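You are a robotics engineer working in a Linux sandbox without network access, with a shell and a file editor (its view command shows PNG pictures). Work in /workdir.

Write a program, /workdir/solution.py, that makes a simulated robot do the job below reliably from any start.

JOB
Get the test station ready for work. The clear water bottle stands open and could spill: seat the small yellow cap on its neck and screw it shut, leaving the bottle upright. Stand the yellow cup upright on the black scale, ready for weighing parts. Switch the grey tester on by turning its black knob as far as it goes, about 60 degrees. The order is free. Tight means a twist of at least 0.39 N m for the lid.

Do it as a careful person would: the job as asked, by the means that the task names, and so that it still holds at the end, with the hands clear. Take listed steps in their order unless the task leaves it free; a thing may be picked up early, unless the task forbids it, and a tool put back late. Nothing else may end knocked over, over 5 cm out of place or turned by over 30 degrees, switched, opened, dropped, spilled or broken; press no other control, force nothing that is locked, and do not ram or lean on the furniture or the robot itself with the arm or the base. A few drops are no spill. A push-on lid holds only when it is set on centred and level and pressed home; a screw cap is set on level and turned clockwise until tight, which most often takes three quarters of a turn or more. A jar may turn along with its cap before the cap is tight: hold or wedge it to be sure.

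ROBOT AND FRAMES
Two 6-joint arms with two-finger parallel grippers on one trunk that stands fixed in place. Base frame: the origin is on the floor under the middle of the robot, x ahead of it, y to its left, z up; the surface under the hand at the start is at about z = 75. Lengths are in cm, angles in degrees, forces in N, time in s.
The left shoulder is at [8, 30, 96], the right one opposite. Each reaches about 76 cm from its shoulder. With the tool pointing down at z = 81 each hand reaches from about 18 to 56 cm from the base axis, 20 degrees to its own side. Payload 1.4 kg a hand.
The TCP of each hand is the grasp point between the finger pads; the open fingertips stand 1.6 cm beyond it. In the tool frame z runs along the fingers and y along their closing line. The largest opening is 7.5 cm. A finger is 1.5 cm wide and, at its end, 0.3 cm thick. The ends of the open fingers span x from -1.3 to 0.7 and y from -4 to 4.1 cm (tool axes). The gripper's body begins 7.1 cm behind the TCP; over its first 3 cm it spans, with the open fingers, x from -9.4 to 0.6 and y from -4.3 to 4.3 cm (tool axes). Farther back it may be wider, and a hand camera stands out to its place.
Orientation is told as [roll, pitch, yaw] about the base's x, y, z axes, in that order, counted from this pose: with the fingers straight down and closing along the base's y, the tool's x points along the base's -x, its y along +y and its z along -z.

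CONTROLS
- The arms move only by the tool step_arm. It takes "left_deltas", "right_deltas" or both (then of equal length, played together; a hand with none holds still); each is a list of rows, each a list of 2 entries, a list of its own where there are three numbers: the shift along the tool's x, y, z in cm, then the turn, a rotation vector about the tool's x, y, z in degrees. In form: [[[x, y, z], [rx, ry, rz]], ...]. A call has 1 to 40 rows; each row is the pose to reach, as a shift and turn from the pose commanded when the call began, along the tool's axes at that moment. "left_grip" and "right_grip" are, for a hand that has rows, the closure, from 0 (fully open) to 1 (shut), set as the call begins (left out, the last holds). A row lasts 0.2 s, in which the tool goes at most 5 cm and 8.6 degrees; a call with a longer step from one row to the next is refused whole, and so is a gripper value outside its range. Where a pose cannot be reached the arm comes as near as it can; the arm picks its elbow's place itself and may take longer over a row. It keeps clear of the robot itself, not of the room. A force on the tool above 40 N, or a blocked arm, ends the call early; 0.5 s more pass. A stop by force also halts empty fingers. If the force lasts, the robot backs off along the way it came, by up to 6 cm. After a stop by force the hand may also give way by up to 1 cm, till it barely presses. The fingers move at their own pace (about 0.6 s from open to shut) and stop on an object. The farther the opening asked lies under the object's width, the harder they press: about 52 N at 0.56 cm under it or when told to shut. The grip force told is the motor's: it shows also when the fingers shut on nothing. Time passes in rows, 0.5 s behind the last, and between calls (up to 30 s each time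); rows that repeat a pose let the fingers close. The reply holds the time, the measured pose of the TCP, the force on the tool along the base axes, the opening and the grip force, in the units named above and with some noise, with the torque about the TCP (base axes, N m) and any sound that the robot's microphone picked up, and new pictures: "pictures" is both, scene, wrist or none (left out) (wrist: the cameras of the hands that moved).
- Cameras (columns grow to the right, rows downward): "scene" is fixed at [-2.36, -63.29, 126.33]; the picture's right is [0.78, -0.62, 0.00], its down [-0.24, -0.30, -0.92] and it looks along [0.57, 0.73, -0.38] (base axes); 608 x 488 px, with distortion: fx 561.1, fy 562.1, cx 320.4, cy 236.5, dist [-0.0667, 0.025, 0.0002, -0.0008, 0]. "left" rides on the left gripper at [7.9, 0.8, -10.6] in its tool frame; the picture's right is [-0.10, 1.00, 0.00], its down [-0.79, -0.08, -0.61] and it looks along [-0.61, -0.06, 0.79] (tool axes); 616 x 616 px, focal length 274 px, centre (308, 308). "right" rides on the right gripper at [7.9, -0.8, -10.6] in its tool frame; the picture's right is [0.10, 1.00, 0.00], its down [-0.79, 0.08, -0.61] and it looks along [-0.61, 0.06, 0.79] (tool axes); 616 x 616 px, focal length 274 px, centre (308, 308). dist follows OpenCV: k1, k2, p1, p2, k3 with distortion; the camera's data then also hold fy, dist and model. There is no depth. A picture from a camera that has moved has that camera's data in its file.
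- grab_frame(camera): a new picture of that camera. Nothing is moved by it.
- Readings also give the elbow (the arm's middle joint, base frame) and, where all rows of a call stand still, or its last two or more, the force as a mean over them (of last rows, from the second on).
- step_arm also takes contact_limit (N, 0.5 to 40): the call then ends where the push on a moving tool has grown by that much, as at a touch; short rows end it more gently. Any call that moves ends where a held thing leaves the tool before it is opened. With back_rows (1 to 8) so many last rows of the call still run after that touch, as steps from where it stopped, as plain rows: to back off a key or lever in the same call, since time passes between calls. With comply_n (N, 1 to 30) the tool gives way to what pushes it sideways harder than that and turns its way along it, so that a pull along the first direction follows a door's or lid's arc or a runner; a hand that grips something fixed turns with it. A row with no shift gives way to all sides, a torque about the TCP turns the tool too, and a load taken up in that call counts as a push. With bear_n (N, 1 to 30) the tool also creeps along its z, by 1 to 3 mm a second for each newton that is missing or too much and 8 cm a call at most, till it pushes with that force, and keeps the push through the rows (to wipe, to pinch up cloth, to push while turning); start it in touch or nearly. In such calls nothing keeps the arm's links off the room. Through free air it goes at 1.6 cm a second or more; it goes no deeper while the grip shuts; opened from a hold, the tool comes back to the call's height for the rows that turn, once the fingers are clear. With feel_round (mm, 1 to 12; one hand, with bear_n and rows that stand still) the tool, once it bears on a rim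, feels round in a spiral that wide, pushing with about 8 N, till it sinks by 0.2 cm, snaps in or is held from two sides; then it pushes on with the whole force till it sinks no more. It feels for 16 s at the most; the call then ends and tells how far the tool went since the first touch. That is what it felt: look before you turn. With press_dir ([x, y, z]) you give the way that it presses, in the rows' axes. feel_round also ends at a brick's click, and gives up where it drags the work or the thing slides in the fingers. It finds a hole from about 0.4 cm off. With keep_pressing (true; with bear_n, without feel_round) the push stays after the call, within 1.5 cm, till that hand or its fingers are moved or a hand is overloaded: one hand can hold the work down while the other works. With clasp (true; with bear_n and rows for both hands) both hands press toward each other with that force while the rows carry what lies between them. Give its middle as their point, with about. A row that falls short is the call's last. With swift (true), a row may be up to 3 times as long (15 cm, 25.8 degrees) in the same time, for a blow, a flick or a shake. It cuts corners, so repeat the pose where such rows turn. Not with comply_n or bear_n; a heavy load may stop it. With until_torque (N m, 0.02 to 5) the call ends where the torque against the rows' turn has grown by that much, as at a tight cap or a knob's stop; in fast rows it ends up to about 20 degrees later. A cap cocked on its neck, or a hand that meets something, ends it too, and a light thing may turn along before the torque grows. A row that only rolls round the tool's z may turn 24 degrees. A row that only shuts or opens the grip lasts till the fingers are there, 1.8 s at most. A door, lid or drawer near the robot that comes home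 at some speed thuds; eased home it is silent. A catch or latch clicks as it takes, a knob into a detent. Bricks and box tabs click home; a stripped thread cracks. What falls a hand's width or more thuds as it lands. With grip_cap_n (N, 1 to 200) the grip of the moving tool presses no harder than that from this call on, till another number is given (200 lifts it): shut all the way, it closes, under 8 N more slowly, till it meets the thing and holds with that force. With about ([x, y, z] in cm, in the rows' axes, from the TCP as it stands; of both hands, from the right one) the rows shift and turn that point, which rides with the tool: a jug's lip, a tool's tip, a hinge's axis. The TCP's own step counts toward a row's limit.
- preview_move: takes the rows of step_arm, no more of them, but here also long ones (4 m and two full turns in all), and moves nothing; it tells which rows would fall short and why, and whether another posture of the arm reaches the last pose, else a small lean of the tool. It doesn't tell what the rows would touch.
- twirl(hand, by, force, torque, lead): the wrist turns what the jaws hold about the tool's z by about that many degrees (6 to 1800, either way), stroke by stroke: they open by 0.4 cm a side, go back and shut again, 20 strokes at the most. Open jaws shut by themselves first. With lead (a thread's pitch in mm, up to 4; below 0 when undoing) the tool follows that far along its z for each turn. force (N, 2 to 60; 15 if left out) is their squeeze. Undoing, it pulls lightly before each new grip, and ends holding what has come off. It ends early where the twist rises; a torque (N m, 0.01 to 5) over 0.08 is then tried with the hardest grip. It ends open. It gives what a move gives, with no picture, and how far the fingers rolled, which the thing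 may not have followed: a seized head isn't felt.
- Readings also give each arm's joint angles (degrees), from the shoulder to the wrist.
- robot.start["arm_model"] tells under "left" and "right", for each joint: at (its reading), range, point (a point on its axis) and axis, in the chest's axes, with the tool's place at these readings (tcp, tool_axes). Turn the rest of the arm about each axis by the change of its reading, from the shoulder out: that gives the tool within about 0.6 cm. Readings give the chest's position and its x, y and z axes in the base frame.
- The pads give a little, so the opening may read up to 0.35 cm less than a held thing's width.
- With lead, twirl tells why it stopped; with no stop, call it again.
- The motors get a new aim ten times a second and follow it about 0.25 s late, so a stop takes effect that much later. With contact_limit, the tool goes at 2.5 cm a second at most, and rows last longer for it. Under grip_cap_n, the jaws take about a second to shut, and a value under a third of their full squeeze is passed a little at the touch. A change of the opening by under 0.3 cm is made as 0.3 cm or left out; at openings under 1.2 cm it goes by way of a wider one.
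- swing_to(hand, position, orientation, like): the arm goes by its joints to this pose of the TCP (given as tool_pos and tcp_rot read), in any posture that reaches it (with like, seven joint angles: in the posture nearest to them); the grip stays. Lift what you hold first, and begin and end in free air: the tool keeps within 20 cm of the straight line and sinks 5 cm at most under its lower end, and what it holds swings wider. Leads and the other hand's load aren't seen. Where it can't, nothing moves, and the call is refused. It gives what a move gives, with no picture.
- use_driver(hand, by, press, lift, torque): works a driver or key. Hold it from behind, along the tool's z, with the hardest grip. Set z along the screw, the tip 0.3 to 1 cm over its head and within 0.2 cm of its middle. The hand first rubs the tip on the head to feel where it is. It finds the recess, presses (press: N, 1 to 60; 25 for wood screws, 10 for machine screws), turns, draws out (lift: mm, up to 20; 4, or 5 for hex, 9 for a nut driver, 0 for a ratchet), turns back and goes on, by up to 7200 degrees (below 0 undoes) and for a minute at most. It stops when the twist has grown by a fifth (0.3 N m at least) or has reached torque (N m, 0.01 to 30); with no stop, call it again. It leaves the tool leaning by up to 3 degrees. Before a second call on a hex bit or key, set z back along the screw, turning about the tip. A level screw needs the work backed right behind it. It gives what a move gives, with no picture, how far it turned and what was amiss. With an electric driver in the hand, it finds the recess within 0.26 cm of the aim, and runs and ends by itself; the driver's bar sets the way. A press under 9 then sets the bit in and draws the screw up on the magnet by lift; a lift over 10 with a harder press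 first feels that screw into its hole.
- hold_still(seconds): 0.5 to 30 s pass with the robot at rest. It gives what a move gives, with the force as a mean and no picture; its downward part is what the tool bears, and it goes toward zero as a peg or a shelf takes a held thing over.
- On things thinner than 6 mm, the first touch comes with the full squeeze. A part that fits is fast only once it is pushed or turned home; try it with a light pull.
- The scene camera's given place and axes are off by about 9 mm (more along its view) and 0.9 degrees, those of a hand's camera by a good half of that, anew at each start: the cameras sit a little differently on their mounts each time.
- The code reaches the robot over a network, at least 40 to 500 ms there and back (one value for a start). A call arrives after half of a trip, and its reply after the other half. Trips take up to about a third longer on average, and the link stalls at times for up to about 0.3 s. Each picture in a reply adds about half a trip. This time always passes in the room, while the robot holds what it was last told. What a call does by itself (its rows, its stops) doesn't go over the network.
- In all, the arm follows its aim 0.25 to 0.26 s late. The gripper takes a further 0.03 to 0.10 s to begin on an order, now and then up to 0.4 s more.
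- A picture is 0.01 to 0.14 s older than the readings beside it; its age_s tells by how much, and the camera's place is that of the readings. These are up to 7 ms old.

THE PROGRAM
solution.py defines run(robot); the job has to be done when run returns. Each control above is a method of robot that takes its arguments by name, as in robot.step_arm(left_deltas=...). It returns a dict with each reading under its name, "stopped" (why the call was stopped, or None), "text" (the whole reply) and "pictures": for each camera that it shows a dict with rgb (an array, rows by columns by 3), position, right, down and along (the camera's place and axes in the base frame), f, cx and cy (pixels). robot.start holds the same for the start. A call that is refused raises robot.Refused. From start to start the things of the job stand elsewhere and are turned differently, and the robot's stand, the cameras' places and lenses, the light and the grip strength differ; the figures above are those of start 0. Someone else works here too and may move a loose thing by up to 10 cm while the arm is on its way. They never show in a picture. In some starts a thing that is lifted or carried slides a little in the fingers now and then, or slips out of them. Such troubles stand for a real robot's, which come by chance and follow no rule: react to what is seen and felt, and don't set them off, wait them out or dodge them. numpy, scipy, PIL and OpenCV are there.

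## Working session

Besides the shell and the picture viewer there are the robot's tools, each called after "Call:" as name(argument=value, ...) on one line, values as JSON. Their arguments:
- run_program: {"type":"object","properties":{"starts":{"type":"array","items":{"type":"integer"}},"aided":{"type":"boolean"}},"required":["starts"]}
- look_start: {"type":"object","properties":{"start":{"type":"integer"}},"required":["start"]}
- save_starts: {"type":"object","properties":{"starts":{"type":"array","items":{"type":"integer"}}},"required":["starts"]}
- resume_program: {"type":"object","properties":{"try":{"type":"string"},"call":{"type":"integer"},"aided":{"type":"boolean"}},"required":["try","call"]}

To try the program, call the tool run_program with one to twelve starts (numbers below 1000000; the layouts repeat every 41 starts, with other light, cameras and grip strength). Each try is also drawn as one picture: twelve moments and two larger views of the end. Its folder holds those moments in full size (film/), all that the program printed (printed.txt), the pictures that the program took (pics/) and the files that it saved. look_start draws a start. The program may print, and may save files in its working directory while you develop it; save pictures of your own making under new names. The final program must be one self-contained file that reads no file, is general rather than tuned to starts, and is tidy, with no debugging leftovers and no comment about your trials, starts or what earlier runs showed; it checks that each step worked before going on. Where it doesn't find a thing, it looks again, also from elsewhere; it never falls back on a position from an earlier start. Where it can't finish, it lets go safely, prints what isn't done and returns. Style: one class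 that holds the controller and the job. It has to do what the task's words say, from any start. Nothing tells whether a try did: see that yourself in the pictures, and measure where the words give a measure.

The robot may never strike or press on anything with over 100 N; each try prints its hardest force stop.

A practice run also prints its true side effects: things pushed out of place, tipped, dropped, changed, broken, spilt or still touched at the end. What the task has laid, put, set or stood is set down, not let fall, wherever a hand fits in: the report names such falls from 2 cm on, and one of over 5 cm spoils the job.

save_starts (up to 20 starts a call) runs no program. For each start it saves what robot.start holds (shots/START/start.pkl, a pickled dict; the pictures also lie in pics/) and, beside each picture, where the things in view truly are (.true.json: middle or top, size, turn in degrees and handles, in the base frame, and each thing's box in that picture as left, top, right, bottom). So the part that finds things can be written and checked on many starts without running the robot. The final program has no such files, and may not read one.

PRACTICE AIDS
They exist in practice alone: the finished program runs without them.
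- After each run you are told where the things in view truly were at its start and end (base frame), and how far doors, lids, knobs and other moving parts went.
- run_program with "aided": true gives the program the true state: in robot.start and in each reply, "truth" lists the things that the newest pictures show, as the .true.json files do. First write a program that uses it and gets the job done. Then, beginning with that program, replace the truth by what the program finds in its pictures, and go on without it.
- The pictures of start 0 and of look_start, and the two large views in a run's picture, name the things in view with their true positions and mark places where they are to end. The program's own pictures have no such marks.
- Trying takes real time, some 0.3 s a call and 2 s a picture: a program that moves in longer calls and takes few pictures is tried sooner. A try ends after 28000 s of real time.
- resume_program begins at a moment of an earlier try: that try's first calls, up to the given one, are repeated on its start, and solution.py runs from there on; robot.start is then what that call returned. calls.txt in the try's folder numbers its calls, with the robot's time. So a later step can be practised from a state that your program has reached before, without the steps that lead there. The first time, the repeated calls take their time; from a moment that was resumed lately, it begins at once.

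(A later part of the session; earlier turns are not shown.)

View /workdir/runs/050_start933457/film.png

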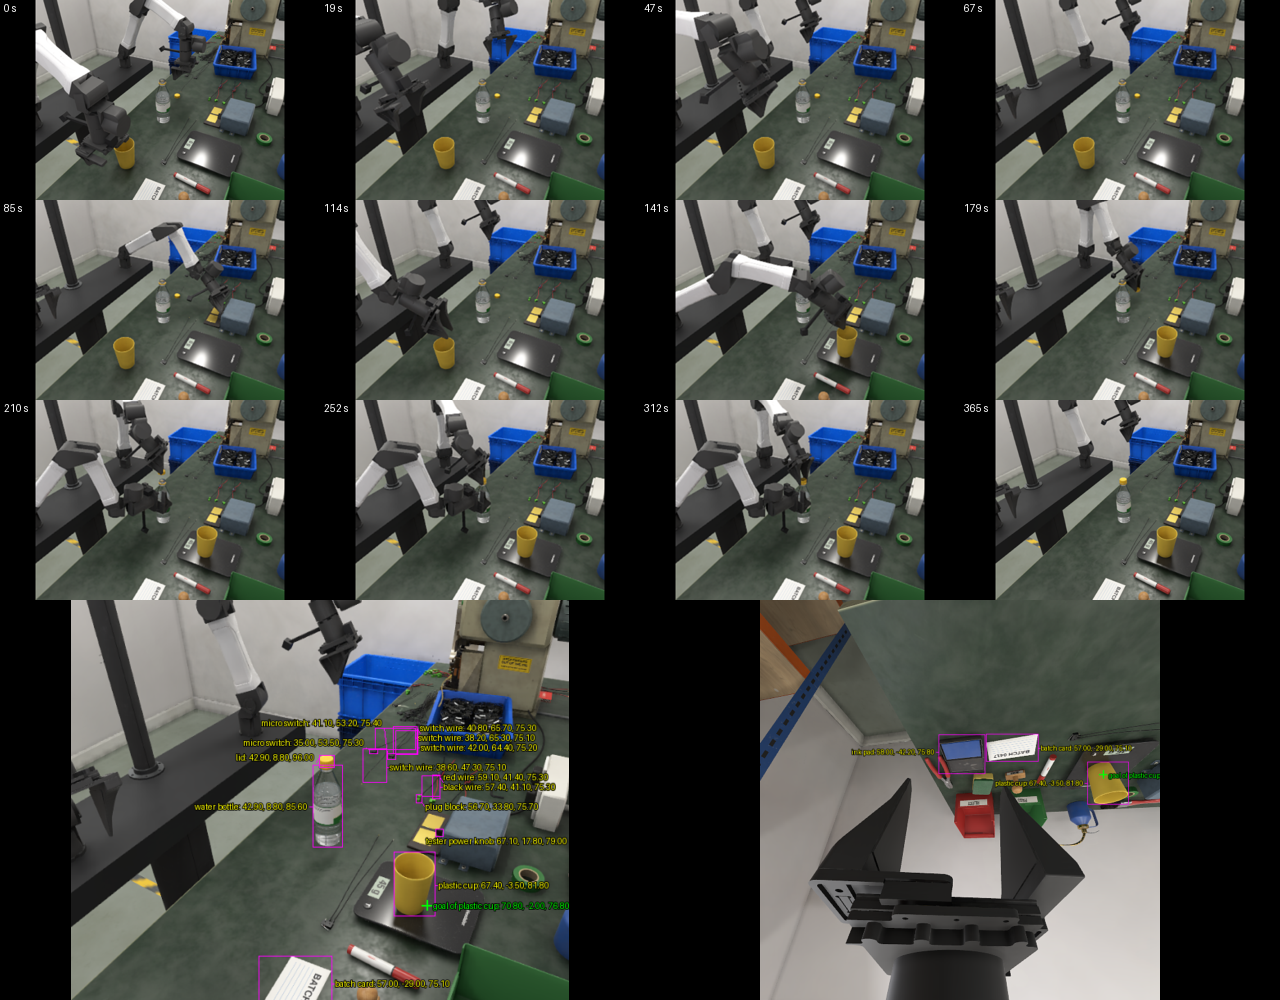

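Call:
run_program(starts=[842886,801386,766883,720772,763965,654996,801711,952790,932563,830731,901494,793408])

```text
start 842886: the program ran to its end; ended at 377 s after 170 calls; force stops 0; side effects: none; picture: runs/051_start842886/film.png
truly, at the start (base frame, cm): plastic cup middle [42.7, 2.3, 80.0], turned -92.0 degrees; bench scale pan top [62.8, -23.2, 76.8], turned -135.0 degrees; tester power knob middle [74.2, -6.6, 79.0], turned to 0.0 degrees (shut 0.0, open 60.0); water bottle middle [55.2, 13.7, 85.6], turned 73.0 degrees; batch card middle [33.9, -32.5, 75.1], turned -131.0 degrees; rubber stamp middle [43.8, -39.6, 78.9], turned -125.0 degrees; test switch lever middle [42.5, -21.2, 75.3], turned to -0.0 degrees (shut 0.0, open 16.0); marker pen middle [49.5, -32.5, 75.9], turned -50.0 degrees; test switch middle [43.5, -20.2, 75.3], turned -135.0 degrees; sponge middle [38.2, -49.5, 76.6]; ink pad middle [25.3, -42.6, 75.8], turned -135.0 degrees; bench scale middle [61.5, -21.9, 75.9], turned -135.0 degrees; switch wire middle [54.2, -10.7, 75.1]; switch wire middle [52.9, -9.4, 75.1]; lid middle [62.9, 20.5, 75.6], turned -135.0 degrees; parts bin middle [61.9, -53.4, 81.2], turned -135.0 degrees
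truly, at the end (base frame, cm): plastic cup middle [63.6, -23.0, 81.8], turned -123.0 degrees; bench scale pan top [62.8, -23.2, 76.8], turned -135.0 degrees; tester power knob middle [74.2, -6.6, 79.0], turned to 60.0 degrees (shut 0.0, open 60.0); water bottle middle [55.3, 13.6, 85.6], turned 72.0 degrees; ink pad middle [25.3, -42.6, 75.8], turned -135.0 degrees; batch card middle [33.9, -32.5, 75.1], turned -131.0 degrees; rubber stamp middle [43.8, -39.6, 78.9], turned -125.0 degrees; sponge middle [38.2, -49.5, 76.6]; pliers middle [24.0, -54.0, 75.8], turned -40.0 degrees; marker pen middle [49.5, -32.5, 75.9], turned -50.0 degrees; test switch lever middle [42.5, -21.2, 75.3], turned to -0.0 degrees (shut 0.0, open 16.0); lid middle [55.3, 13.6, 96.0], turned 7.0 degrees; test switch middle [43.5, -20.2, 75.3], turned -135.0 degrees; bench scale tare button middle [51.5, -19.7, 76.9], slid to -0.0 (shut 0.0, open 0.2); parts bin middle [49.1, -66.1, 81.2], turned -135.0 degrees; parts bin middle [61.9, -53.4, 81.2], turned -135.0 degrees
truly, parts that move: tester power knob turns from 0 (shut) to 60 (open) degrees: 0 at the start, 0 to 60 on the way, 60 at the end; test switch lever turns from 0 (shut) to 16 (open) degrees: -0 at the start, -0 to -0 on the way, -0 at the end; bench scale tare button slides from 0 (shut) to 2 (open) mm: -0 at the start, -0 to -0 on the way, -0 at the end; tenth switch lever turns from 0 (shut) to 16 (open) degrees: -0 at the start, -0 to -0 on the way, -0 at the end
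The cap is home, with a twist of 1.06 N m.
The test station is ready.

start 801386: the program ran to its end; ended at 370 s after 182 calls; force stops 0; side effects: none; picture: runs/051_start801386/film.png
truly, at the start (base frame, cm): plastic cup middle [36.9, -5.9, 80.0], turned -5.0 degrees; bench scale pan top [62.8, -23.2, 76.8], turned -135.0 degrees; tester power knob middle [74.2, -6.6, 79.0], turned to 0.0 degrees (shut 0.0, open 60.0); water bottle middle [60.7, 9.7, 85.6], turned -34.0 degrees; batch card middle [33.9, -32.5, 75.1], turned -131.0 degrees; rubber stamp middle [43.8, -39.6, 78.9], turned -125.0 degrees; test switch lever middle [42.5, -21.2, 75.3], turned to -0.0 degrees (shut 0.0, open 16.0); marker pen middle [49.5, -32.5, 75.9], turned -50.0 degrees; test switch middle [43.5, -20.2, 75.3], turned -135.0 degrees; bench scale tare button middle [51.5, -19.7, 76.9], slid to -0.0 (shut 0.0, open 0.2); sponge middle [38.2, -49.5, 76.6]; ink pad middle [25.3, -42.6, 75.8], turned -135.0 degrees; bench scale middle [61.5, -21.9, 75.9], turned -135.0 degrees; switch wire middle [54.2, -10.7, 75.1]; switch wire middle [52.9, -9.4, 75.1]; lid middle [62.9, 20.5, 75.6], turned -135.0 degrees
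truly, at the end (base frame, cm): plastic cup middle [63.8, -23.3, 81.8], turned -40.0 degrees; bench scale pan top [62.8, -23.2, 76.8], turned -135.0 degrees; tester power knob middle [74.2, -6.6, 79.0], turned to 60.0 degrees (shut 0.0, open 60.0); water bottle middle [60.8, 9.7, 85.6], turned -38.0 degrees; ink pad middle [25.3, -42.6, 75.8], turned -135.0 degrees; batch card middle [33.9, -32.5, 75.1], turned -131.0 degrees; rubber stamp middle [43.8, -39.6, 78.9], turned -125.0 degrees; sponge middle [38.2, -49.5, 76.6]; pliers middle [24.0, -54.0, 75.8], turned -40.0 degrees; marker pen middle [49.5, -32.5, 75.9], turned -50.0 degrees; test switch lever middle [42.5, -21.2, 75.3], turned to -0.0 degrees (shut 0.0, open 16.0); test switch middle [43.5, -20.2, 75.3], turned -135.0 degrees; bench scale tare button middle [51.5, -19.7, 76.9], slid to -0.0 (shut 0.0, open 0.2); parts bin middle [49.1, -66.1, 81.2], turned -135.0 degrees; lid middle [60.8, 9.7, 96.0], turned 30.0 degrees; parts bin middle [61.9, -53.4, 81.2], turned -135.0 degrees
truly, parts that move: tester power knob turns from 0 (shut) to 60 (open) degrees: 0 at the start, 0 to 60 on the way, 60 at the end; test switch lever turns from 0 (shut) to 16 (open) degrees: -0 at the start, -0 to -0 on the way, -0 at the end; bench scale tare button slides from 0 (shut) to 2 (open) mm: -0 at the start, -0 to -0 on the way, -0 at the end
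The cap is home, with a twist of 0.69 N m.
The test station is ready.

start 766883: the program ran to its end; ended at 380 s after 181 calls; force stops 0; side effects: none; picture: runs/051_start766883/film.png
truly, at the start (base frame, cm): plastic cup middle [39.7, -8.1, 80.0], turned 37.0 degrees; bench scale pan top [62.8, -23.2, 76.8], turned -135.0 degrees; tester power knob middle [74.2, -6.6, 79.0], turned to 0.0 degrees (shut 0.0, open 60.0); water bottle middle [59.6, 8.7, 85.6], turned 168.0 degrees; batch card middle [33.9, -32.5, 75.1], turned -131.0 degrees; rubber stamp middle [43.8, -39.6, 78.9], turned -125.0 degrees; marker pen middle [49.5, -32.5, 75.9], turned -50.0 degrees; test switch lever middle [42.5, -21.2, 75.3], turned to -0.0 degrees (shut 0.0, open 16.0); test switch middle [43.5, -20.2, 75.3], turned -135.0 degrees; bench scale tare button middle [51.5, -19.7, 76.9], slid to -0.0 (shut 0.0, open 0.2); sponge middle [38.2, -49.5, 76.6]; ink pad middle [25.3, -42.6, 75.8], turned -135.0 degrees; bench scale middle [61.5, -21.9, 75.9], turned -135.0 degrees; switch wire middle [54.2, -10.7, 75.1]; switch wire middle [52.9, -9.4, 75.1]; lid middle [62.9, 20.5, 75.6], turned -135.0 degrees
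truly, at the end (base frame, cm): plastic cup middle [63.7, -23.1, 81.8], turned 6.0 degrees; bench scale pan top [62.8, -23.2, 76.8], turned -135.0 degrees; tester power knob middle [74.2, -6.6, 79.0], turned to 60.0 degrees (shut 0.0, open 60.0); water bottle middle [59.8, 8.7, 85.6], turned 168.0 degrees; ink pad middle [25.3, -42.6, 75.8], turned -135.0 degrees; batch card middle [33.9, -32.5, 75.1], turned -131.0 degrees; rubber stamp middle [43.8, -39.6, 78.9], turned -125.0 degrees; sponge middle [38.2, -49.5, 76.6]; pliers middle [24.0, -54.0, 75.8], turned -40.0 degrees; marker pen middle [49.5, -32.5, 75.9], turned -50.0 degrees; test switch lever middle [42.5, -21.2, 75.3], turned to -0.0 degrees (shut 0.0, open 16.0); test switch middle [43.5, -20.2, 75.3], turned -135.0 degrees; bench scale tare button middle [51.5, -19.7, 76.9], slid to -0.0 (shut 0.0, open 0.2); lid middle [59.8, 8.7, 96.0], turned 36.0 degrees; parts bin middle [49.1, -66.1, 81.2], turned -135.0 degrees; parts bin middle [61.9, -53.4, 81.2], turned -135.0 degrees
truly, parts that move: tester power knob turns from 0 (shut) to 60 (open) degrees: 0 at the start, 0 to 60 on the way, 60 at the end; test switch lever turns from 0 (shut) to 16 (open) degrees: -0 at the start, -0 to -0 on the way, -0 at the end; bench scale tare button slides from 0 (shut) to 2 (open) mm: -0 at the start, -0 to -0 on the way, -0 at the end; tenth switch lever turns from 0 (shut) to 16 (open) degrees: -0 at the start, -0 to -0 on the way, -0 at the end
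The cap is home, with a twist of 0.69 N m.
The test station is ready.

start 720772: the program ran to its end; ended at 342 s after 169 calls; force stops 1, the hardest at 40 N; side effects: none; picture: runs/051_start720772/film.png
truly, at the start (base frame, cm): plastic cup middle [47.5, -13.1, 80.0], turned 123.0 degrees; bench scale pan top [75.8, -17.0, 76.8], turned -90.0 degrees; tester power knob middle [72.1, 2.8, 79.0], turned to 0.0 degrees (shut 0.0, open 60.0); water bottle middle [35.4, -12.0, 85.6], turned 145.0 degrees; switch wire middle [43.6, 32.3, 75.1]; first switch lever middle [40.0, 37.1, 75.3], turned to -0.0 degrees (shut 0.0, open 16.0); micro switch middle [40.0, 38.5, 75.3], turned -90.0 degrees; micro switch middle [46.1, 38.2, 75.4], turned -91.0 degrees; lid middle [45.0, 14.0, 75.6], turned -90.0 degrees; test switch middle [60.0, -28.5, 75.3], turned -90.0 degrees; switch wire middle [43.2, 50.3, 75.1]; switch wire middle [47.0, 49.4, 75.2]; switch wire middle [45.8, 50.7, 75.3]; black wire middle [62.4, 26.1, 75.3]; ferrite core middle [63.1, 34.0, 75.7], turned -87.0 degrees; black wire middle [62.1, 39.9, 75.4]
truly, at the end (base frame, cm): plastic cup middle [76.1, -16.9, 81.8], turned 67.0 degrees; bench scale pan top [75.8, -17.0, 76.8], turned -90.0 degrees; tester power knob middle [72.1, 2.8, 79.0], turned to 60.0 degrees (shut 0.0, open 60.0); water bottle middle [35.5, -12.1, 85.6], turned 143.0 degrees; lid middle [35.5, -12.1, 96.0], turned 67.0 degrees; micro switch middle [40.0, 38.5, 75.3], turned -90.0 degrees; switch wire middle [43.6, 32.3, 75.1]; test switch middle [60.0, -28.5, 75.3], turned -90.0 degrees; batch card middle [62.0, -44.0, 75.1], turned -86.0 degrees
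truly, parts that move: tester power knob turns from 0 (shut) to 60 (open) degrees: 0 at the start, 0 to 60 on the way, 60 at the end; first switch lever turns from 0 (shut) to 16 (open) degrees: -0 at the start, -0 to -0 on the way, -0 at the end; bench scale tare button slides from 0 (shut) to 2 (open) mm: -0 at the start, -0 to -0 on the way, -0 at the end; test switch lever turns from 0 (shut) to 16 (open) degrees: -0 at the start, -0 to -0 on the way, -0 at the end; tenth switch lever turns from 0 (shut) to 16 (open) degrees: -0 at the start, -0 to -0 on the way, -0 at the end; fourteenth switch lever turns from 0 (shut) to 16 (open) degrees: -0 at the start, -0 to -0 on the way, -0 at the end
The cap is home, with a twist of 0.73 N m.
The test station is ready.

start 763965: the program ran to its end; ended at 352 s after 177 calls; force stops 0; side effects: none; picture: runs/051_start763965/film.png
truly, at the start (base frame, cm): plastic cup middle [39.4, -8.8, 80.0], turned -172.0 degrees; bench scale pan top [62.8, -23.2, 76.8], turned -135.0 degrees; tester power knob middle [74.2, -6.6, 79.0], turned to 0.0 degrees (shut 0.0, open 60.0); water bottle middle [56.4, 10.1, 85.6], turned -80.0 degrees; batch card middle [33.9, -32.5, 75.1], turned -131.0 degrees; rubber stamp middle [43.8, -39.6, 78.9], turned -125.0 degrees; marker pen middle [49.5, -32.5, 75.9], turned -50.0 degrees; test switch lever middle [42.5, -21.2, 75.3], turned to -0.0 degrees (shut 0.0, open 16.0); test switch middle [43.5, -20.2, 75.3], turned -135.0 degrees; bench scale tare button middle [51.5, -19.7, 76.9], slid to -0.0 (shut 0.0, open 0.2); sponge middle [38.2, -49.5, 76.6]; ink pad middle [25.3, -42.6, 75.8], turned -135.0 degrees; bench scale middle [61.5, -21.9, 75.9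], turned -135.0 degrees; switch wire middle [54.2, -10.7, 75.1]; switch wire middle [52.9, -9.4, 75.1]; lid middle [62.9, 20.5, 75.6], turned -135.0 degrees
truly, at the end (base frame, cm): plastic cup middle [63.6, -23.2, 81.8], turned 157.0 degrees; bench scale pan top [62.8, -23.2, 76.8], turned -135.0 degrees; tester power knob middle [74.2, -6.6, 79.0], turned to 60.0 degrees (shut 0.0, open 60.0); water bottle middle [56.5, 10.1, 85.6], turned -81.0 degrees; ink pad middle [25.3, -42.6, 75.8], turned -135.0 degrees; batch card middle [33.9, -32.5, 75.1], turned -131.0 degrees; rubber stamp middle [43.8, -39.6, 78.9], turned -125.0 degrees; sponge middle [38.2, -49.5, 76.6]; pliers middle [24.0, -54.0, 75.8], turned -40.0 degrees; marker pen middle [49.5, -32.5, 75.9], turned -50.0 degrees; test switch lever middle [42.5, -21.2, 75.3], turned to -0.0 degrees (shut 0.0, open 16.0); test switch middle [43.5, -20.2, 75.3], turned -135.0 degrees; bench scale tare button middle [51.5, -19.7, 76.9], slid to -0.0 (shut 0.0, open 0.2); lid middle [56.5, 10.1, 96.0], turned 35.0 degrees; parts bin middle [49.1, -66.1, 81.2], turned -135.0 degrees; parts bin middle [61.9, -53.4, 81.2], turned -135.0 degrees
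truly, parts that move: tester power knob turns from 0 (shut) to 60 (open) degrees: 0 at the start, 0 to 60 on the way, 60 at the end; test switch lever turns from 0 (shut) to 16 (open) degrees: -0 at the start, -0 to -0 on the way, -0 at the end; bench scale tare button slides from 0 (shut) to 2 (open) mm: -0 at the start, -0 to -0 on the way, -0 at the end
Trouble: the cup has been moved.
The cap is home, with a twist of 0.68 N m.
The test station is ready.

start 654996: the program ran to its end; ended at 438 s after 193 calls; force stops 0; side effects: none; picture: runs/051_start654996/film.png
truly, at the start (base frame, cm): plastic cup middle [35.0, -14.8, 80.0], turned -62.0 degrees; bench scale pan top [62.8, -23.2, 76.8], turned -135.0 degrees; tester power knob middle [74.2, -6.6, 79.0], turned to 0.0 degrees (shut 0.0, open 60.0); water bottle middle [52.6, 18.4, 85.6], turned 88.0 degrees; batch card middle [33.9, -32.5, 75.1], turned -131.0 degrees; rubber stamp middle [43.8, -39.6, 78.9], turned -125.0 degrees; test switch lever middle [42.5, -21.2, 75.3], turned to -0.0 degrees (shut 0.0, open 16.0); marker pen middle [49.5, -32.5, 75.9], turned -50.0 degrees; test switch middle [43.5, -20.2, 75.3], turned -135.0 degrees; bench scale tare button middle [51.5, -19.7, 76.9], slid to -0.0 (shut 0.0, open 0.2); sponge middle [38.2, -49.5, 76.6]; ink pad middle [25.3, -42.6, 75.8], turned -135.0 degrees; bench scale middle [61.5, -21.9, 75.9], turned -135.0 degrees; switch wire middle [54.2, -10.7, 75.1]; lid middle [62.9, 20.5, 75.6], turned -135.0 degrees; switch wire middle [52.9, -9.4, 75.1]
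truly, at the end (base frame, cm): plastic cup middle [63.4, -23.1, 81.8], turned -91.0 degrees; bench scale pan top [62.8, -23.2, 76.8], turned -135.0 degrees; tester power knob middle [74.2, -6.6, 79.0], turned to 60.0 degrees (shut 0.0, open 60.0); water bottle middle [52.8, 18.4, 85.6], turned 88.0 degrees; ink pad middle [25.3, -42.6, 75.8], turned -135.0 degrees; batch card middle [33.9, -32.5, 75.1], turned -131.0 degrees; rubber stamp middle [43.8, -39.6, 78.9], turned -125.0 degrees; sponge middle [38.2, -49.5, 76.6]; lid middle [52.8, 18.4, 96.0], turned 11.0 degrees; pliers middle [24.0, -54.0, 75.8], turned -40.0 degrees; marker pen middle [49.5, -32.5, 75.9], turned -50.0 degrees; test switch lever middle [42.5, -21.2, 75.3], turned to -0.0 degrees (shut 0.0, open 16.0); test switch middle [43.5, -20.2, 75.3], turned -135.0 degrees; bench scale tare button middle [51.5, -19.7, 76.9], slid to -0.0 (shut 0.0, open 0.2); parts bin middle [49.1, -66.1, 81.2], turned -135.0 degrees; parts bin middle [61.9, -53.4, 81.2], turned -135.0 degrees
truly, parts that move: tester power knob turns from 0 (shut) to 60 (open) degrees: 0 at the start, 0 to 60 on the way, 60 at the end; test switch lever turns from 0 (shut) to 16 (open) degrees: -0 at the start, -0 to -0 on the way, -0 at the end; bench scale tare button slides from 0 (shut) to 2 (open) mm: -0 at the start, -0 to -0 on the way, -0 at the end; first switch lever turns from 0 (shut) to 16 (open) degrees: -0 at the start, -0 to -0 on the way, -0 at the end; tenth switch lever turns from 0 (shut) to 16 (open) degrees: -0 at the start, -0 to -0 on the way, -0 at the end
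Trouble: the cup is not where it was.
The cap is home, with a twist of 0.75 N m.
The test station is ready.

start 801711: the program ran to its end; ended at 329 s after 170 calls; force stops 0; side effects: none; picture: runs/051_start801711/film.png
truly, at the start (base frame, cm): plastic cup middle [31.8, -17.8, 80.0], turned -47.0 degrees; bench scale pan top [62.8, -30.3, 76.8], turned -135.0 degrees; tester power knob middle [74.2, -13.7, 79.0], turned to 0.0 degrees (shut 0.0, open 60.0); water bottle middle [42.1, 1.4, 85.6], turned 30.0 degrees; test switch lever middle [42.5, -28.2, 75.3], turned to -0.0 degrees (shut 0.0, open 16.0); test switch middle [43.5, -27.3, 75.3], turned -135.0 degrees; bench scale tare button middle [51.5, -26.8, 76.9], slid to -0.0 (shut 0.0, open 0.2); batch card middle [33.9, -39.6, 75.1], turned -131.0 degrees; marker pen middle [49.5, -39.6, 75.9], turned -50.0 degrees; rubber stamp middle [43.8, -46.7, 78.9], turned -125.0 degrees; switch wire middle [52.9, -16.5, 75.1]; switch wire middle [54.2, -17.8, 75.1]; bench scale middle [61.5, -29.0, 75.9], turned -135.0 degrees; ink pad middle [25.3, -49.6, 75.8], turned -135.0 degrees; sponge middle [38.2, -56.6, 76.6]; lid middle [62.9, 13.4, 75.6], turned -135.0 degrees
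truly, at the end (base frame, cm): plastic cup middle [64.0, -30.0, 81.8], turned -88.0 degrees; bench scale pan top [62.8, -30.3, 76.8], turned -135.0 degrees; tester power knob middle [74.2, -13.7, 79.0], turned to 60.0 degrees (shut 0.0, open 60.0); water bottle middle [42.2, 1.5, 85.6], turned 28.0 degrees; batch card middle [33.9, -39.6, 75.1], turned -131.0 degrees; ink pad middle [25.3, -49.6, 75.8], turned -135.0 degrees; rubber stamp middle [43.8, -46.7, 78.9], turned -125.0 degrees; test switch lever middle [42.5, -28.2, 75.3], turned to -0.0 degrees (shut 0.0, open 16.0); test switch middle [43.5, -27.3, 75.3], turned -135.0 degrees; sponge middle [38.2, -56.6, 76.6]; marker pen middle [49.5, -39.6, 75.9], turned -50.0 degrees; bench scale tare button middle [51.5, -26.8, 76.9], slid to -0.0 (shut 0.0, open 0.2); pliers middle [24.0, -61.1, 75.8], turned -40.0 degrees; lid middle [42.2, 1.5, 96.0], turned -64.0 degrees; switch wire middle [52.9, -16.5, 75.1]; switch wire middle [54.2, -17.8, 75.1]
truly, parts that move: tester power knob turns from 0 (shut) to 60 (open) degrees: 0 at the start, 0 to 60 on the way, 60 at the end; test switch lever turns from 0 (shut) to 16 (open) degrees: -0 at the start, -0 to -0 on the way, -0 at the end; bench scale tare button slides from 0 (shut) to 2 (open) mm: -0 at the start, -0 to -0 on the way, -0 at the end; first switch lever turns from 0 (shut) to 16 (open) degrees: -0 at the start, -0 to -0 on the way, -0 at the end; top bench pedestal drawer slides from 0 (shut) to 455 (open) mm: 0 at the start, 0 to 0 on the way, 0 at the end; tenth switch lever turns from 0 (shut) to 16 (open) degrees: -0 at the start, -0 to -0 on the way, -0 at the end
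The cap is home, with a twist of 0.70 N m.
The test station is ready.

start 952790: the program ran to its end; ended at 361 s after 177 calls; force stops 0; side effects: none; picture: runs/051_start952790/film.png
truly, at the start (base frame, cm): plastic cup middle [38.0, -6.3, 80.0], turned 107.0 degrees; bench scale pan top [62.8, -23.2, 76.8], turned -135.0 degrees; tester power knob middle [74.2, -6.6, 79.0], turned to 0.0 degrees (shut 0.0, open 60.0); water bottle middle [55.4, 27.0, 85.6], turned -105.0 degrees; batch card middle [33.9, -32.5, 75.1], turned -131.0 degrees; rubber stamp middle [43.8, -39.6, 78.9], turned -125.0 degrees; test switch lever middle [42.5, -21.2, 75.3], turned to -0.0 degrees (shut 0.0, open 16.0); marker pen middle [49.5, -32.5, 75.9], turned -50.0 degrees; test switch middle [43.5, -20.2, 75.3], turned -135.0 degrees; sponge middle [38.2, -49.5, 76.6]; ink pad middle [25.3, -42.6, 75.8], turned -135.0 degrees; bench scale middle [61.5, -21.9, 75.9], turned -135.0 degrees; switch wire middle [54.2, -10.7, 75.1]; switch wire middle [52.9, -9.4, 75.1]; lid middle [62.9, 20.5, 75.6], turned -135.0 degrees; pliers middle [24.0, -54.0, 75.8], turned -40.0 degrees
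truly, at the end (base frame, cm): plastic cup middle [63.6, -23.1, 81.8], turned 72.0 degrees; bench scale pan top [62.8, -23.2, 76.8], turned -135.0 degrees; tester power knob middle [74.2, -6.6, 79.0], turned to 60.0 degrees (shut 0.0, open 60.0); water bottle middle [55.4, 26.8, 85.6], turned -109.0 degrees; ink pad middle [25.3, -42.6, 75.8], turned -135.0 degrees; lid middle [55.4, 26.8, 96.0], turned -91.0 degrees; batch card middle [33.9, -32.5, 75.1], turned -131.0 degrees; rubber stamp middle [43.8, -39.6, 78.9], turned -125.0 degrees; sponge middle [38.2, -49.5, 76.6]; pliers middle [24.0, -54.0, 75.8], turned -40.0 degrees; marker pen middle [49.5, -32.5, 75.9], turned -50.0 degrees; test switch lever middle [42.5, -21.2, 75.3], turned to -0.0 degrees (shut 0.0, open 16.0); test switch middle [43.5, -20.2, 75.3], turned -135.0 degrees; bench scale tare button middle [51.5, -19.7, 76.9], slid to -0.0 (shut 0.0, open 0.2); parts bin middle [49.1, -66.1, 81.2], turned -135.0 degrees; parts bin middle [61.9, -53.4, 81.2], turned -135.0 degrees
truly, parts that move: tester power knob turns from 0 (shut) to 60 (open) degrees: 0 at the start, 0 to 60 on the way, 60 at the end; test switch lever turns from 0 (shut) to 16 (open) degrees: -0 at the start, -0 to -0 on the way, -0 at the end; bench scale tare button slides from 0 (shut) to 2 (open) mm: -0 at the start, -0 to -0 on the way, -0 at the end; top bench pedestal drawer slides from 0 (shut) to 455 (open) mm: 0 at the start, 0 to 0 on the way, 0 at the end; tenth switch lever turns from 0 (shut) to 16 (open) degrees: -0 at the start, -0 to -0 on the way, -0 at the end; first switch lever turns from 0 (shut) to 16 (open) degrees: -0 at the start, -0 to -0 on the way, -0 at the end
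The cap is home, with a twist of 0.80 N m.
The test station is ready.

start 932563: the program ran to its end; ended at 384 s after 175 calls; force stops 0; side effects: none; picture: runs/051_start932563/film.png
truly, at the start (base frame, cm): plastic cup middle [39.8, -2.2, 80.0], turned 154.0 degrees; bench scale pan top [62.8, -23.2, 76.8], turned -135.0 degrees; tester power knob middle [74.2, -6.6, 79.0], turned to 0.0 degrees (shut 0.0, open 60.0); water bottle middle [52.5, 3.7, 85.6], turned -124.0 degrees; batch card middle [33.9, -32.5, 75.1], turned -131.0 degrees; rubber stamp middle [43.8, -39.6, 78.9], turned -125.0 degrees; test switch lever middle [42.5, -21.2, 75.3], turned to -0.0 degrees (shut 0.0, open 16.0); marker pen middle [49.5, -32.5, 75.9], turned -50.0 degrees; test switch middle [43.5, -20.2, 75.3], turned -135.0 degrees; bench scale tare button middle [51.5, -19.7, 76.9], slid to -0.0 (shut 0.0, open 0.2); sponge middle [38.2, -49.5, 76.6]; ink pad middle [25.3, -42.6, 75.8], turned -135.0 degrees; bench scale middle [61.5, -21.9, 75.9], turned -135.0 degrees; switch wire middle [54.2, -10.7, 75.1]; switch wire middle [52.9, -9.4, 75.1]; lid middle [62.9, 20.5, 75.6], turned -135.0 degrees
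truly, at the end (base frame, cm): plastic cup middle [63.3, -23.2, 81.8], turned 113.0 degrees; bench scale pan top [62.8, -23.2, 76.8], turned -135.0 degrees; tester power knob middle [74.2, -6.6, 79.0], turned to 60.0 degrees (shut 0.0, open 60.0); water bottle middle [52.7, 3.7, 85.6], turned -123.0 degrees; ink pad middle [25.3, -42.6, 75.8], turned -135.0 degrees; batch card middle [33.9, -32.5, 75.1], turned -131.0 degrees; rubber stamp middle [43.8, -39.6, 78.9], turned -125.0 degrees; sponge middle [38.2, -49.5, 76.6]; pliers middle [24.0, -54.0, 75.8], turned -40.0 degrees; marker pen middle [49.5, -32.5, 75.9], turned -50.0 degrees; test switch lever middle [42.5, -21.2, 75.3], turned to -0.0 degrees (shut 0.0, open 16.0); test switch middle [43.5, -20.2, 75.3], turned -135.0 degrees; bench scale tare button middle [51.5, -19.7, 76.9], slid to -0.0 (shut 0.0, open 0.2); lid middle [52.7, 3.7, 96.0], turned -30.0 degrees; parts bin middle [49.1, -66.1, 81.2], turned -135.0 degrees; parts bin middle [61.9, -53.4, 81.2], turned -135.0 degrees
truly, parts that move: tester power knob turns from 0 (shut) to 60 (open) degrees: 0 at the start, 0 to 60 on the way, 60 at the end; test switch lever turns from 0 (shut) to 16 (open) degrees: -0 at the start, -0 to -0 on the way, -0 at the end; bench scale tare button slides from 0 (shut) to 2 (open) mm: -0 at the start, -0 to -0 on the way, -0 at the end; tenth switch lever turns from 0 (shut) to 16 (open) degrees: -0 at the start, -0 to -0 on the way, -0 at the end
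The cap is home, with a twist of 0.73 N m.
The test station is ready.

start 830731: the program ran to its end; ended at 458 s after 201 calls; force stops 0; side effects: none; picture: runs/051_start830731/film.png
truly, at the start (base frame, cm): plastic cup middle [45.6, -6.0, 80.0], turned -57.0 degrees; bench scale pan top [62.8, -23.2, 76.8], turned -135.0 degrees; tester power knob middle [74.2, -6.6, 79.0], turned to 0.0 degrees (shut 0.0, open 60.0); water bottle middle [55.6, 16.2, 85.6], turned 55.0 degrees; batch card middle [33.9, -32.5, 75.1], turned -131.0 degrees; rubber stamp middle [43.8, -39.6, 78.9], turned -125.0 degrees; test switch lever middle [42.5, -21.2, 75.3], turned to -0.0 degrees (shut 0.0, open 16.0); marker pen middle [49.5, -32.5, 75.9], turned -50.0 degrees; test switch middle [43.5, -20.2, 75.3], turned -135.0 degrees; bench scale tare button middle [51.5, -19.7, 76.9], slid to -0.0 (shut 0.0, open 0.2); sponge middle [38.2, -49.5, 76.6]; ink pad middle [25.3, -42.6, 75.8], turned -135.0 degrees; bench scale middle [61.5, -21.9, 75.9], turned -135.0 degrees; switch wire middle [54.2, -10.7, 75.1]; switch wire middle [52.9, -9.4, 75.1]; lid middle [62.9, 20.5, 75.6], turned -135.0 degrees
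truly, at the end (base frame, cm): plastic cup middle [63.5, -23.2, 81.8], turned -84.0 degrees; bench scale pan top [62.8, -23.2, 76.8], turned -135.0 degrees; tester power knob middle [74.2, -6.6, 79.0], turned to 60.0 degrees (shut 0.0, open 60.0); water bottle middle [55.8, 16.2, 85.6], turned 55.0 degrees; ink pad middle [25.3, -42.6, 75.8], turned -135.0 degrees; batch card middle [33.9, -32.5, 75.1], turned -131.0 degrees; rubber stamp middle [43.8, -39.6, 78.9], turned -125.0 degrees; sponge middle [38.2, -49.5, 76.6]; pliers middle [24.0, -54.0, 75.8], turned -40.0 degrees; lid middle [55.8, 16.2, 96.0], turned 29.0 degrees; marker pen middle [49.5, -32.5, 75.9], turned -50.0 degrees; test switch lever middle [42.5, -21.2, 75.3], turned to -0.0 degrees (shut 0.0, open 16.0); test switch middle [43.5, -20.2, 75.3], turned -135.0 degrees; bench scale tare button middle [51.5, -19.7, 76.9], slid to -0.0 (shut 0.0, open 0.2); parts bin middle [49.1, -66.1, 81.2], turned -135.0 degrees; parts bin middle [61.9, -53.4, 81.2], turned -135.0 degrees
truly, parts that move: tester power knob turns from 0 (shut) to 60 (open) degrees: 0 at the start, 0 to 60 on the way, 60 at the end; test switch lever turns from 0 (shut) to 16 (open) degrees: -0 at the start, -0 to -0 on the way, -0 at the end; bench scale tare button slides from 0 (shut) to 2 (open) mm: -0 at the start, -0 to -0 on the way, -0 at the end; tenth switch lever turns from 0 (shut) to 16 (open) degrees: -0 at the start, -0 to -0 on the way, -0 at the end; first switch lever turns from 0 (shut) to 16 (open) degrees: -0 at the start, -0 to -0 on the way, -0 at the end
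Trouble: the cup has been moved.
Trouble: the neck is not where it was.
The cap is home, with a twist of 0.70 N m.
The test station is ready.

start 901494: the program ran to its end; ended at 427 s after 199 calls; force stops 0; side effects: none; picture: runs/051_start901494/film.png
truly, at the start (base frame, cm): plastic cup middle [38.7, -4.6, 80.0], turned -100.0 degrees; bench scale pan top [62.8, -23.2, 76.8], turned -135.0 degrees; tester power knob middle [74.2, -6.6, 79.0], turned to 0.0 degrees (shut 0.0, open 60.0); water bottle middle [55.9, 13.2, 85.6], turned -176.0 degrees; rubber stamp middle [43.8, -39.6, 78.9], turned -125.0 degrees; batch card middle [33.9, -32.5, 75.1], turned -131.0 degrees; test switch lever middle [42.5, -21.2, 75.3], turned to -0.0 degrees (shut 0.0, open 16.0); marker pen middle [49.5, -32.5, 75.9], turned -50.0 degrees; test switch middle [43.5, -20.2, 75.3], turned -135.0 degrees; bench scale tare button middle [51.5, -19.7, 76.9], slid to -0.0 (shut 0.0, open 0.2); sponge middle [38.2, -49.5, 76.6]; ink pad middle [25.3, -42.6, 75.8], turned -135.0 degrees; bench scale middle [61.5, -21.9, 75.9], turned -135.0 degrees; switch wire middle [54.2, -10.7, 75.1]; switch wire middle [52.9, -9.4, 75.1]; lid middle [62.9, 20.5, 75.6], turned -135.0 degrees
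truly, at the end (base frame, cm): plastic cup middle [63.6, -23.2, 81.8], turned -131.0 degrees; bench scale pan top [62.8, -23.2, 76.8], turned -135.0 degrees; tester power knob middle [74.2, -6.6, 79.0], turned to 59.0 degrees (shut 0.0, open 60.0); water bottle middle [55.9, 13.0, 85.6], turned 180.0 degrees; ink pad middle [25.3, -42.6, 75.8], turned -135.0 degrees; batch card middle [33.9, -32.5, 75.1], turned -131.0 degrees; rubber stamp middle [43.8, -39.6, 78.9], turned -125.0 degrees; sponge middle [38.2, -49.5, 76.6]; pliers middle [24.0, -54.0, 75.8], turned -40.0 degrees; marker pen middle [49.5, -32.5, 75.9], turned -50.0 degrees; test switch lever middle [42.5, -21.2, 75.3], turned to -0.0 degrees (shut 0.0, open 16.0); test switch middle [43.5, -20.2, 75.3], turned -135.0 degrees; lid middle [55.9, 13.0, 96.0], turned 14.0 degrees; bench scale tare button middle [51.5, -19.7, 76.9], slid to -0.0 (shut 0.0, open 0.2); parts bin middle [49.1, -66.1, 81.2], turned -135.0 degrees; parts bin middle [61.9, -53.4, 81.2], turned -135.0 degrees
truly, parts that move: tester power knob turns from 0 (shut) to 60 (open) degrees: 0 at the start, 0 to 60 on the way, 59 at the end; test switch lever turns from 0 (shut) to 16 (open) degrees: -0 at the start, -0 to -0 on the way, -0 at the end; bench scale tare button slides from 0 (shut) to 2 (open) mm: -0 at the start, -0 to -0 on the way, -0 at the end; tenth switch lever turns from 0 (shut) to 16 (open) degrees: -0 at the start, -0 to -0 on the way, -0 at the end
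The cap is home, with a twist of 0.68 N m.
The test station is ready.

start 793408: the program ran to its end; ended at 408 s after 181 calls; force stops 0; side effects: none; picture: runs/051_start793408/film.png
truly, at the start (base frame, cm): plastic cup middle [30.8, -1.7, 80.0], turned -7.0 degrees; bench scale pan top [59.3, -26.7, 76.8], turned -135.0 degrees; tester power knob middle [70.7, -10.1, 79.0], turned to 0.0 degrees (shut 0.0, open 60.0); water bottle middle [48.1, 21.2, 85.6], turned 39.0 degrees; test switch lever middle [39.0, -24.7, 75.3], turned to -0.0 degrees (shut 0.0, open 16.0); test switch middle [39.9, -23.7, 75.3], turned -135.0 degrees; marker pen middle [46.0, -36.1, 75.9], turned -50.0 degrees; bench scale tare button middle [48.0, -23.3, 76.9], slid to -0.0 (shut 0.0, open 0.2); rubber stamp middle [40.3, -43.1, 78.9], turned -125.0 degrees; batch card middle [30.4, -36.1, 75.1], turned -131.0 degrees; bench scale middle [58.0, -25.5, 75.9], turned -135.0 degrees; switch wire middle [50.7, -14.2, 75.1]; switch wire middle [49.4, -12.9, 75.1]; sponge middle [34.6, -53.0, 76.6]; lid middle [59.4, 17.0, 75.6], turned -135.0 degrees; ink pad middle [21.8, -46.1, 75.8], turned -135.0 degrees
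truly, at the end (base frame, cm): plastic cup middle [60.0, -26.7, 81.8], turned -61.0 degrees; bench scale pan top [59.3, -26.7, 76.8], turned -135.0 degrees; tester power knob middle [70.7, -10.1, 79.0], turned to 60.0 degrees (shut 0.0, open 60.0); water bottle middle [48.2, 21.1, 85.6], turned 38.0 degrees; lid middle [48.2, 21.1, 96.0], turned -99.0 degrees; rubber stamp middle [40.3, -43.1, 78.9], turned -125.0 degrees; batch card middle [30.4, -36.1, 75.1], turned -131.0 degrees; ink pad middle [21.8, -46.1, 75.8], turned -135.0 degrees; sponge middle [34.6, -53.0, 76.6]; marker pen middle [46.0, -36.1, 75.9], turned -50.0 degrees; test switch lever middle [39.0, -24.7, 75.3], turned to -0.0 degrees (shut 0.0, open 16.0); test switch middle [39.9, -23.7, 75.3], turned -135.0 degrees; bench scale tare button middle [48.0, -23.3, 76.9], slid to -0.0 (shut 0.0, open 0.2); pliers middle [20.4, -57.6, 75.8], turned -40.0 degrees; bench scale middle [58.0, -25.5, 75.9], turned -135.0 degrees; switch wire middle [50.7, -14.2, 75.1]
truly, parts that move: tester power knob turns from 0 (shut) to 60 (open) degrees: 0 at the start, 0 to 60 on the way, 60 at the end; test switch lever turns from 0 (shut) to 16 (open) degrees: -0 at the start, -0 to -0 on the way, -0 at the end; bench scale tare button slides from 0 (shut) to 2 (open) mm: -0 at the start, -0 to -0 on the way, -0 at the end; tenth switch lever turns from 0 (shut) to 16 (open) degrees: -0 at the start, -0 to -0 on the way, -0 at the end; first switch lever turns from 0 (shut) to 16 (open) degrees: -0 at the start, -0 to -0 on the way, -0 at the end
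Trouble: the cup is not where it was.
The cap is home, with a twist of 0.73 N m.
The test station is ready.
```

```bash
cd /workdir && ls runs/051_start720772 && grep -n -i "force\b\|stopp\|stop" runs/051_start720772/calls.txt | cut -c1-260 | head -30; echo; head -c 1500 runs/051_start720772/calls.txt
```

```text
calls.txt
film
film.png
pics
printed.txt
solution.py

1 2.2 s step_arm
2 4.5 s step_arm
3 8.1 s step_arm
4 8.9 s step_arm
5 11.9 s step_arm
6 12.7 s step_arm
7 16.8 s step_arm
8 17.7 s step_arm
9 20.4 s step_arm
10 21.2 s step_arm
11 23.7 s step_arm
12 24.6 s step_arm
13 30.0 s step_arm
14 33.7 s step_arm
15 34.5 s step_arm
16 37.4 s step_arm
17 38.3 s step_arm
18 42.4 s step_arm
19 43.2 s step_arm
20 46.3 s step_arm
21 47.2 s step_arm
22 49.7 s step_arm
23 50.5 s step_arm
24 56.3 s step_arm
25 62.3 s step_arm
26 69.5 s step_arm
27 70.3 s step_arm
28 72.0 s step_arm
29 72.8 s step_arm
30 75.5 s step_arm
31 76.3 s step_arm
32 78.3 s step_arm
33 80.4 s step_arm
34 82.5 s step_arm
35 83.4 s swing_to
36 85.2 s step_arm
37 87.6 s step_arm
38 88.5 s step_arm
39 96.4 s step_arm
40 98.2 s step_arm
41 99.3 s swing_to
42 104.6 s step_arm
43 105.4 s step_arm
44 108.9 s step_arm
45 109.8 s step_arm
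46 112.6 s step_arm
47 113.8 s step_arm
48 116.5 s step_arm
49 119.3 s step_arm
50 120.2 s step_arm
51 124.5 s step_arm
52 129.6 s step_arm
53 130.4 s step_arm
54 132.4 s step_arm
55 133.2 s step_arm
56 134.9 s step_arm
57 136.1 s step_arm
58 137.3 s step_arm
59 138.6 s step_arm
60 141.2 s step_arm
61 142.3 s step_arm
62 144.3 s step_arm
63 145.1 s step_arm
64 147.7 s step_arm
65 153.9 s step_arm
66 157.3 s step_arm
67 158.1 s step_arm
68 160.8 s step_arm
69 162.1 s step_arm
70 163.3 s step_arm
71 164.1 s step_arm
72 166.4 s step_arm
73 168.2 s step_arm
74 171.1 s step_arm
75 171.9 s step_arm
76 175.5 s step_arm
77 179.6 s step_arm
78 182.6 s ste
```

View /workdir/runs/051_start720772/film.png

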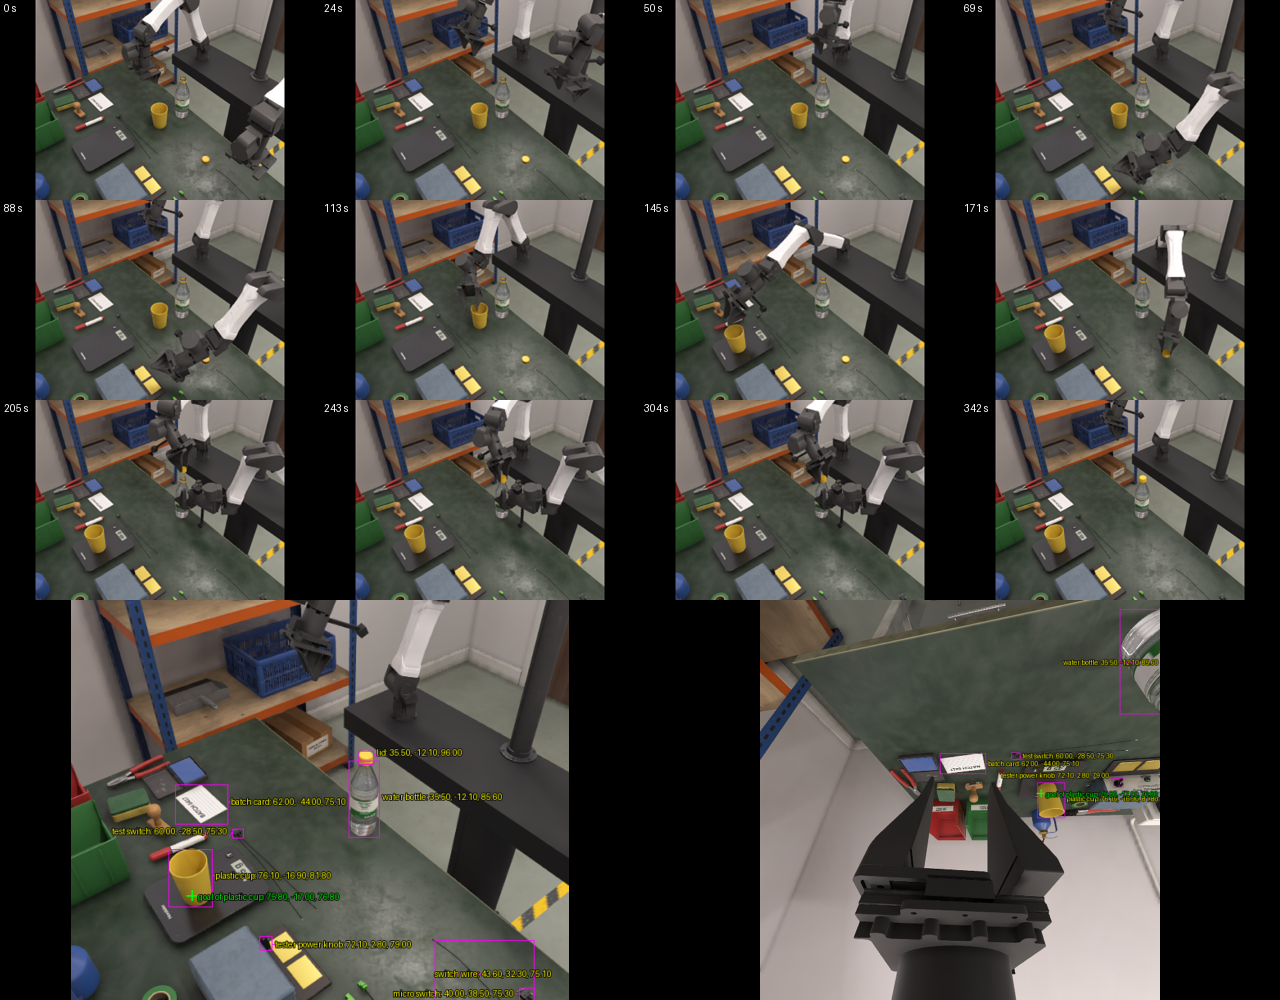

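```bash
cd /workdir && cat runs/051_start720772/calls.txt | awk '{printf "%s:%s:%s  ", $1,$2,$4} END{print ""}'; ls runs/051_start720772/pics | grep png | tr '\n' ' '; cat build.sh; ls src dev; cp solution.py /workdir/dev/final_051.py
```

```text
1:2.2:step_arm  2:4.5:step_arm  3:8.1:step_arm  4:8.9:step_arm  5:11.9:step_arm  6:12.7:step_arm  7:16.8:step_arm  8:17.7:step_arm  9:20.4:step_arm  10:21.2:step_arm  11:23.7:step_arm  12:24.6:step_arm  13:30.0:step_arm  14:33.7:step_arm  15:34.5:step_arm  16:37.4:step_arm  17:38.3:step_arm  18:42.4:step_arm  19:43.2:step_arm  20:46.3:step_arm  21:47.2:step_arm  22:49.7:step_arm  23:50.5:step_arm  24:56.3:step_arm  25:62.3:step_arm  26:69.5:step_arm  27:70.3:step_arm  28:72.0:step_arm  29:72.8:step_arm  30:75.5:step_arm  31:76.3:step_arm  32:78.3:step_arm  33:80.4:step_arm  34:82.5:step_arm  35:83.4:swing_to  36:85.2:step_arm  37:87.6:step_arm  38:88.5:step_arm  39:96.4:step_arm  40:98.2:step_arm  41:99.3:swing_to  42:104.6:step_arm  43:105.4:step_arm  44:108.9:step_arm  45:109.8:step_arm  46:112.6:step_arm  47:113.8:step_arm  48:116.5:step_arm  49:119.3:step_arm  50:120.2:step_arm  51:124.5:step_arm  52:129.6:step_arm  53:130.4:step_arm  54:132.4:step_arm  55:133.2:step_arm  56:134.9:step_arm  57:136.1:step_arm  58:137.3:step_arm  59:138.6:step_arm  60:141.2:step_arm  61:142.3:step_arm  62:144.3:step_arm  63:145.1:step_arm  64:147.7:step_arm  65:153.9:step_arm  66:157.3:step_arm  67:158.1:step_arm  68:160.8:step_arm  69:162.1:step_arm  70:163.3:step_arm  71:164.1:step_arm  72:166.4:step_arm  73:168.2:step_arm  74:171.1:step_arm  75:171.9:step_arm  76:175.5:step_arm  77:179.6:step_arm  78:182.6:step_arm  79:183.4:step_arm  80:184.8:step_arm  81:192.0:step_arm  82:192.8:step_arm  83:193.9:step_arm  84:196.7:step_arm  85:197.6:step_arm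  86:198.7:step_arm  87:202.8:step_arm  88:204.7:step_arm  89:204.8:preview_move  90:206.1:step_arm  91:206.9:step_arm  92:208.9:step_arm  93:209.8:step_arm  94:214.6:step_arm  95:215.8:step_arm  96:217.4:step_arm  97:223.5:step_arm  98:224.3:step_arm  99:229.7:step_arm  100:230.5:step_arm  101:231.7:step_arm  102:232.5:step_arm  103:235.5:step_arm  104:236.3:step_arm  105:237.7:step_arm  106:239.3:step_arm  107:240.1:step_arm  108:241.5:step_arm  109:243.1:step_arm  110:244.5:step_arm  111:245.9:step_arm  112:247.4:step_arm  113:248.9:step_arm  114:250.4:step_arm  115:251.8:step_arm  116:253.2:step_arm  117:254.3:step_arm  118:255.1:step_arm  119:258.1:step_arm  120:259.0:step_arm  121:260.4:step_arm  122:261.9:step_arm  123:262.8:step_arm  124:264.2:step_arm  125:265.6:step_arm  126:267.1:step_arm  127:268.5:step_arm  128:270.0:step_arm  129:271.4:step_arm  130:272.9:step_arm  131:274.3:step_arm  132:275.7:step_arm  133:276.8:step_arm  134:277.6:step_arm  135:280.7:step_arm  136:281.5:step_arm  137:282.9:step_arm  138:284.5:step_arm  139:285.9:step_arm  140:287.3:step_arm  141:288.8:step_arm  142:290.2:step_arm  143:291.6:step_arm  144:293.1:step_arm  145:294.5:step_arm  146:296.0:step_arm  147:297.4:step_arm  148:298.8:step_arm  149:299.9:step_arm  150:300.7:step_arm  151:303.7:step_arm  152:304.6:step_arm  153:306.0:step_arm  154:307.5:step_arm  155:308.9:step_arm  156:310.3:step_arm  157:311.7:step_arm  158:313.2:step_arm  159:314.0:step_arm  160:315.2:step_arm  161:317.4:step_arm  162:318.4:step_arm  163:321.7:step_arm  164:322.5:step_arm  165:330.6:step_arm  166:332.7:step_arm  167:336.3:step_arm  168:337.2:step_arm  169:342.0:step_arm  
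000_left.png 000_right.png 000_scene.png 005_left.png 007_left.png 010_left.png 012_left.png 015_left.png 019_right.png 022_right.png 024_right.png 027_right.png 030_right.png 037_left.png 039_left.png 042_left.png 051_left.png 058_right.png 060_right.png 067_right.png 071_right.png 073_right.png 082_right.png 088_right.png 093_right.png 098_right.png 103_right.png 106_left.png 108_right.png 110_left.png 111_right.png 117_right.png 119_right.png 125_right.png 128_right.png 130_right.png 132_right.png 147_right.png 150_right.png 165_right.png 167_right.png 182_right.png 185_right.png 192_right.png 198_right.png 202_right.png #!/bin/sh
cd /workdir
cat src/[a-z]_*.py > dev/prog.py
if [ "$1" = final ]; then cp dev/prog.py solution.py; else cat dev/prog.py dev/hooks.py > solution.py; fi
python3 -m pyflakes dev/prog.py 2>/dev/null; python3 -c "import ast;ast.parse(open('solution.py').read())"; wc -l dev/prog.py
dev:
__pycache__
ba.py
ba2.pkl
ba2.py
ba3.py
brief.sh
capfit.py
common.py
crop.py
drop.py
errfit.py
evalset.py
ex.py
exb.py
flip.py
fric.py
gap.py
gap2.py
gripS.npy
grip_model.py
hooks.py
jt.py
kin.py
kn.py
knob.py
lag.py
lag2.py
lay.py
layouts.pkl
mkset.py
mont.py
old
ov.py
pics.py
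plans.py
prog.py
pt1.py
pt2.py
res.py
routes.py
rp.py
seat.py
seat2.py
seatstat.py
set.pkl
showset.py
sim.py
slides.py
sub.py
sum.sh
summ.py
survey0.py
t1.py
t2.py
t3.py
t4.py
t5.py
t6.py
t7.py
t8.py
tiproom.py
twist.py
x1.py
zoom.py

src:
__pycache__
a_geom.py
b_see.py
c_job.py
d_move.py
e_steps.py
```

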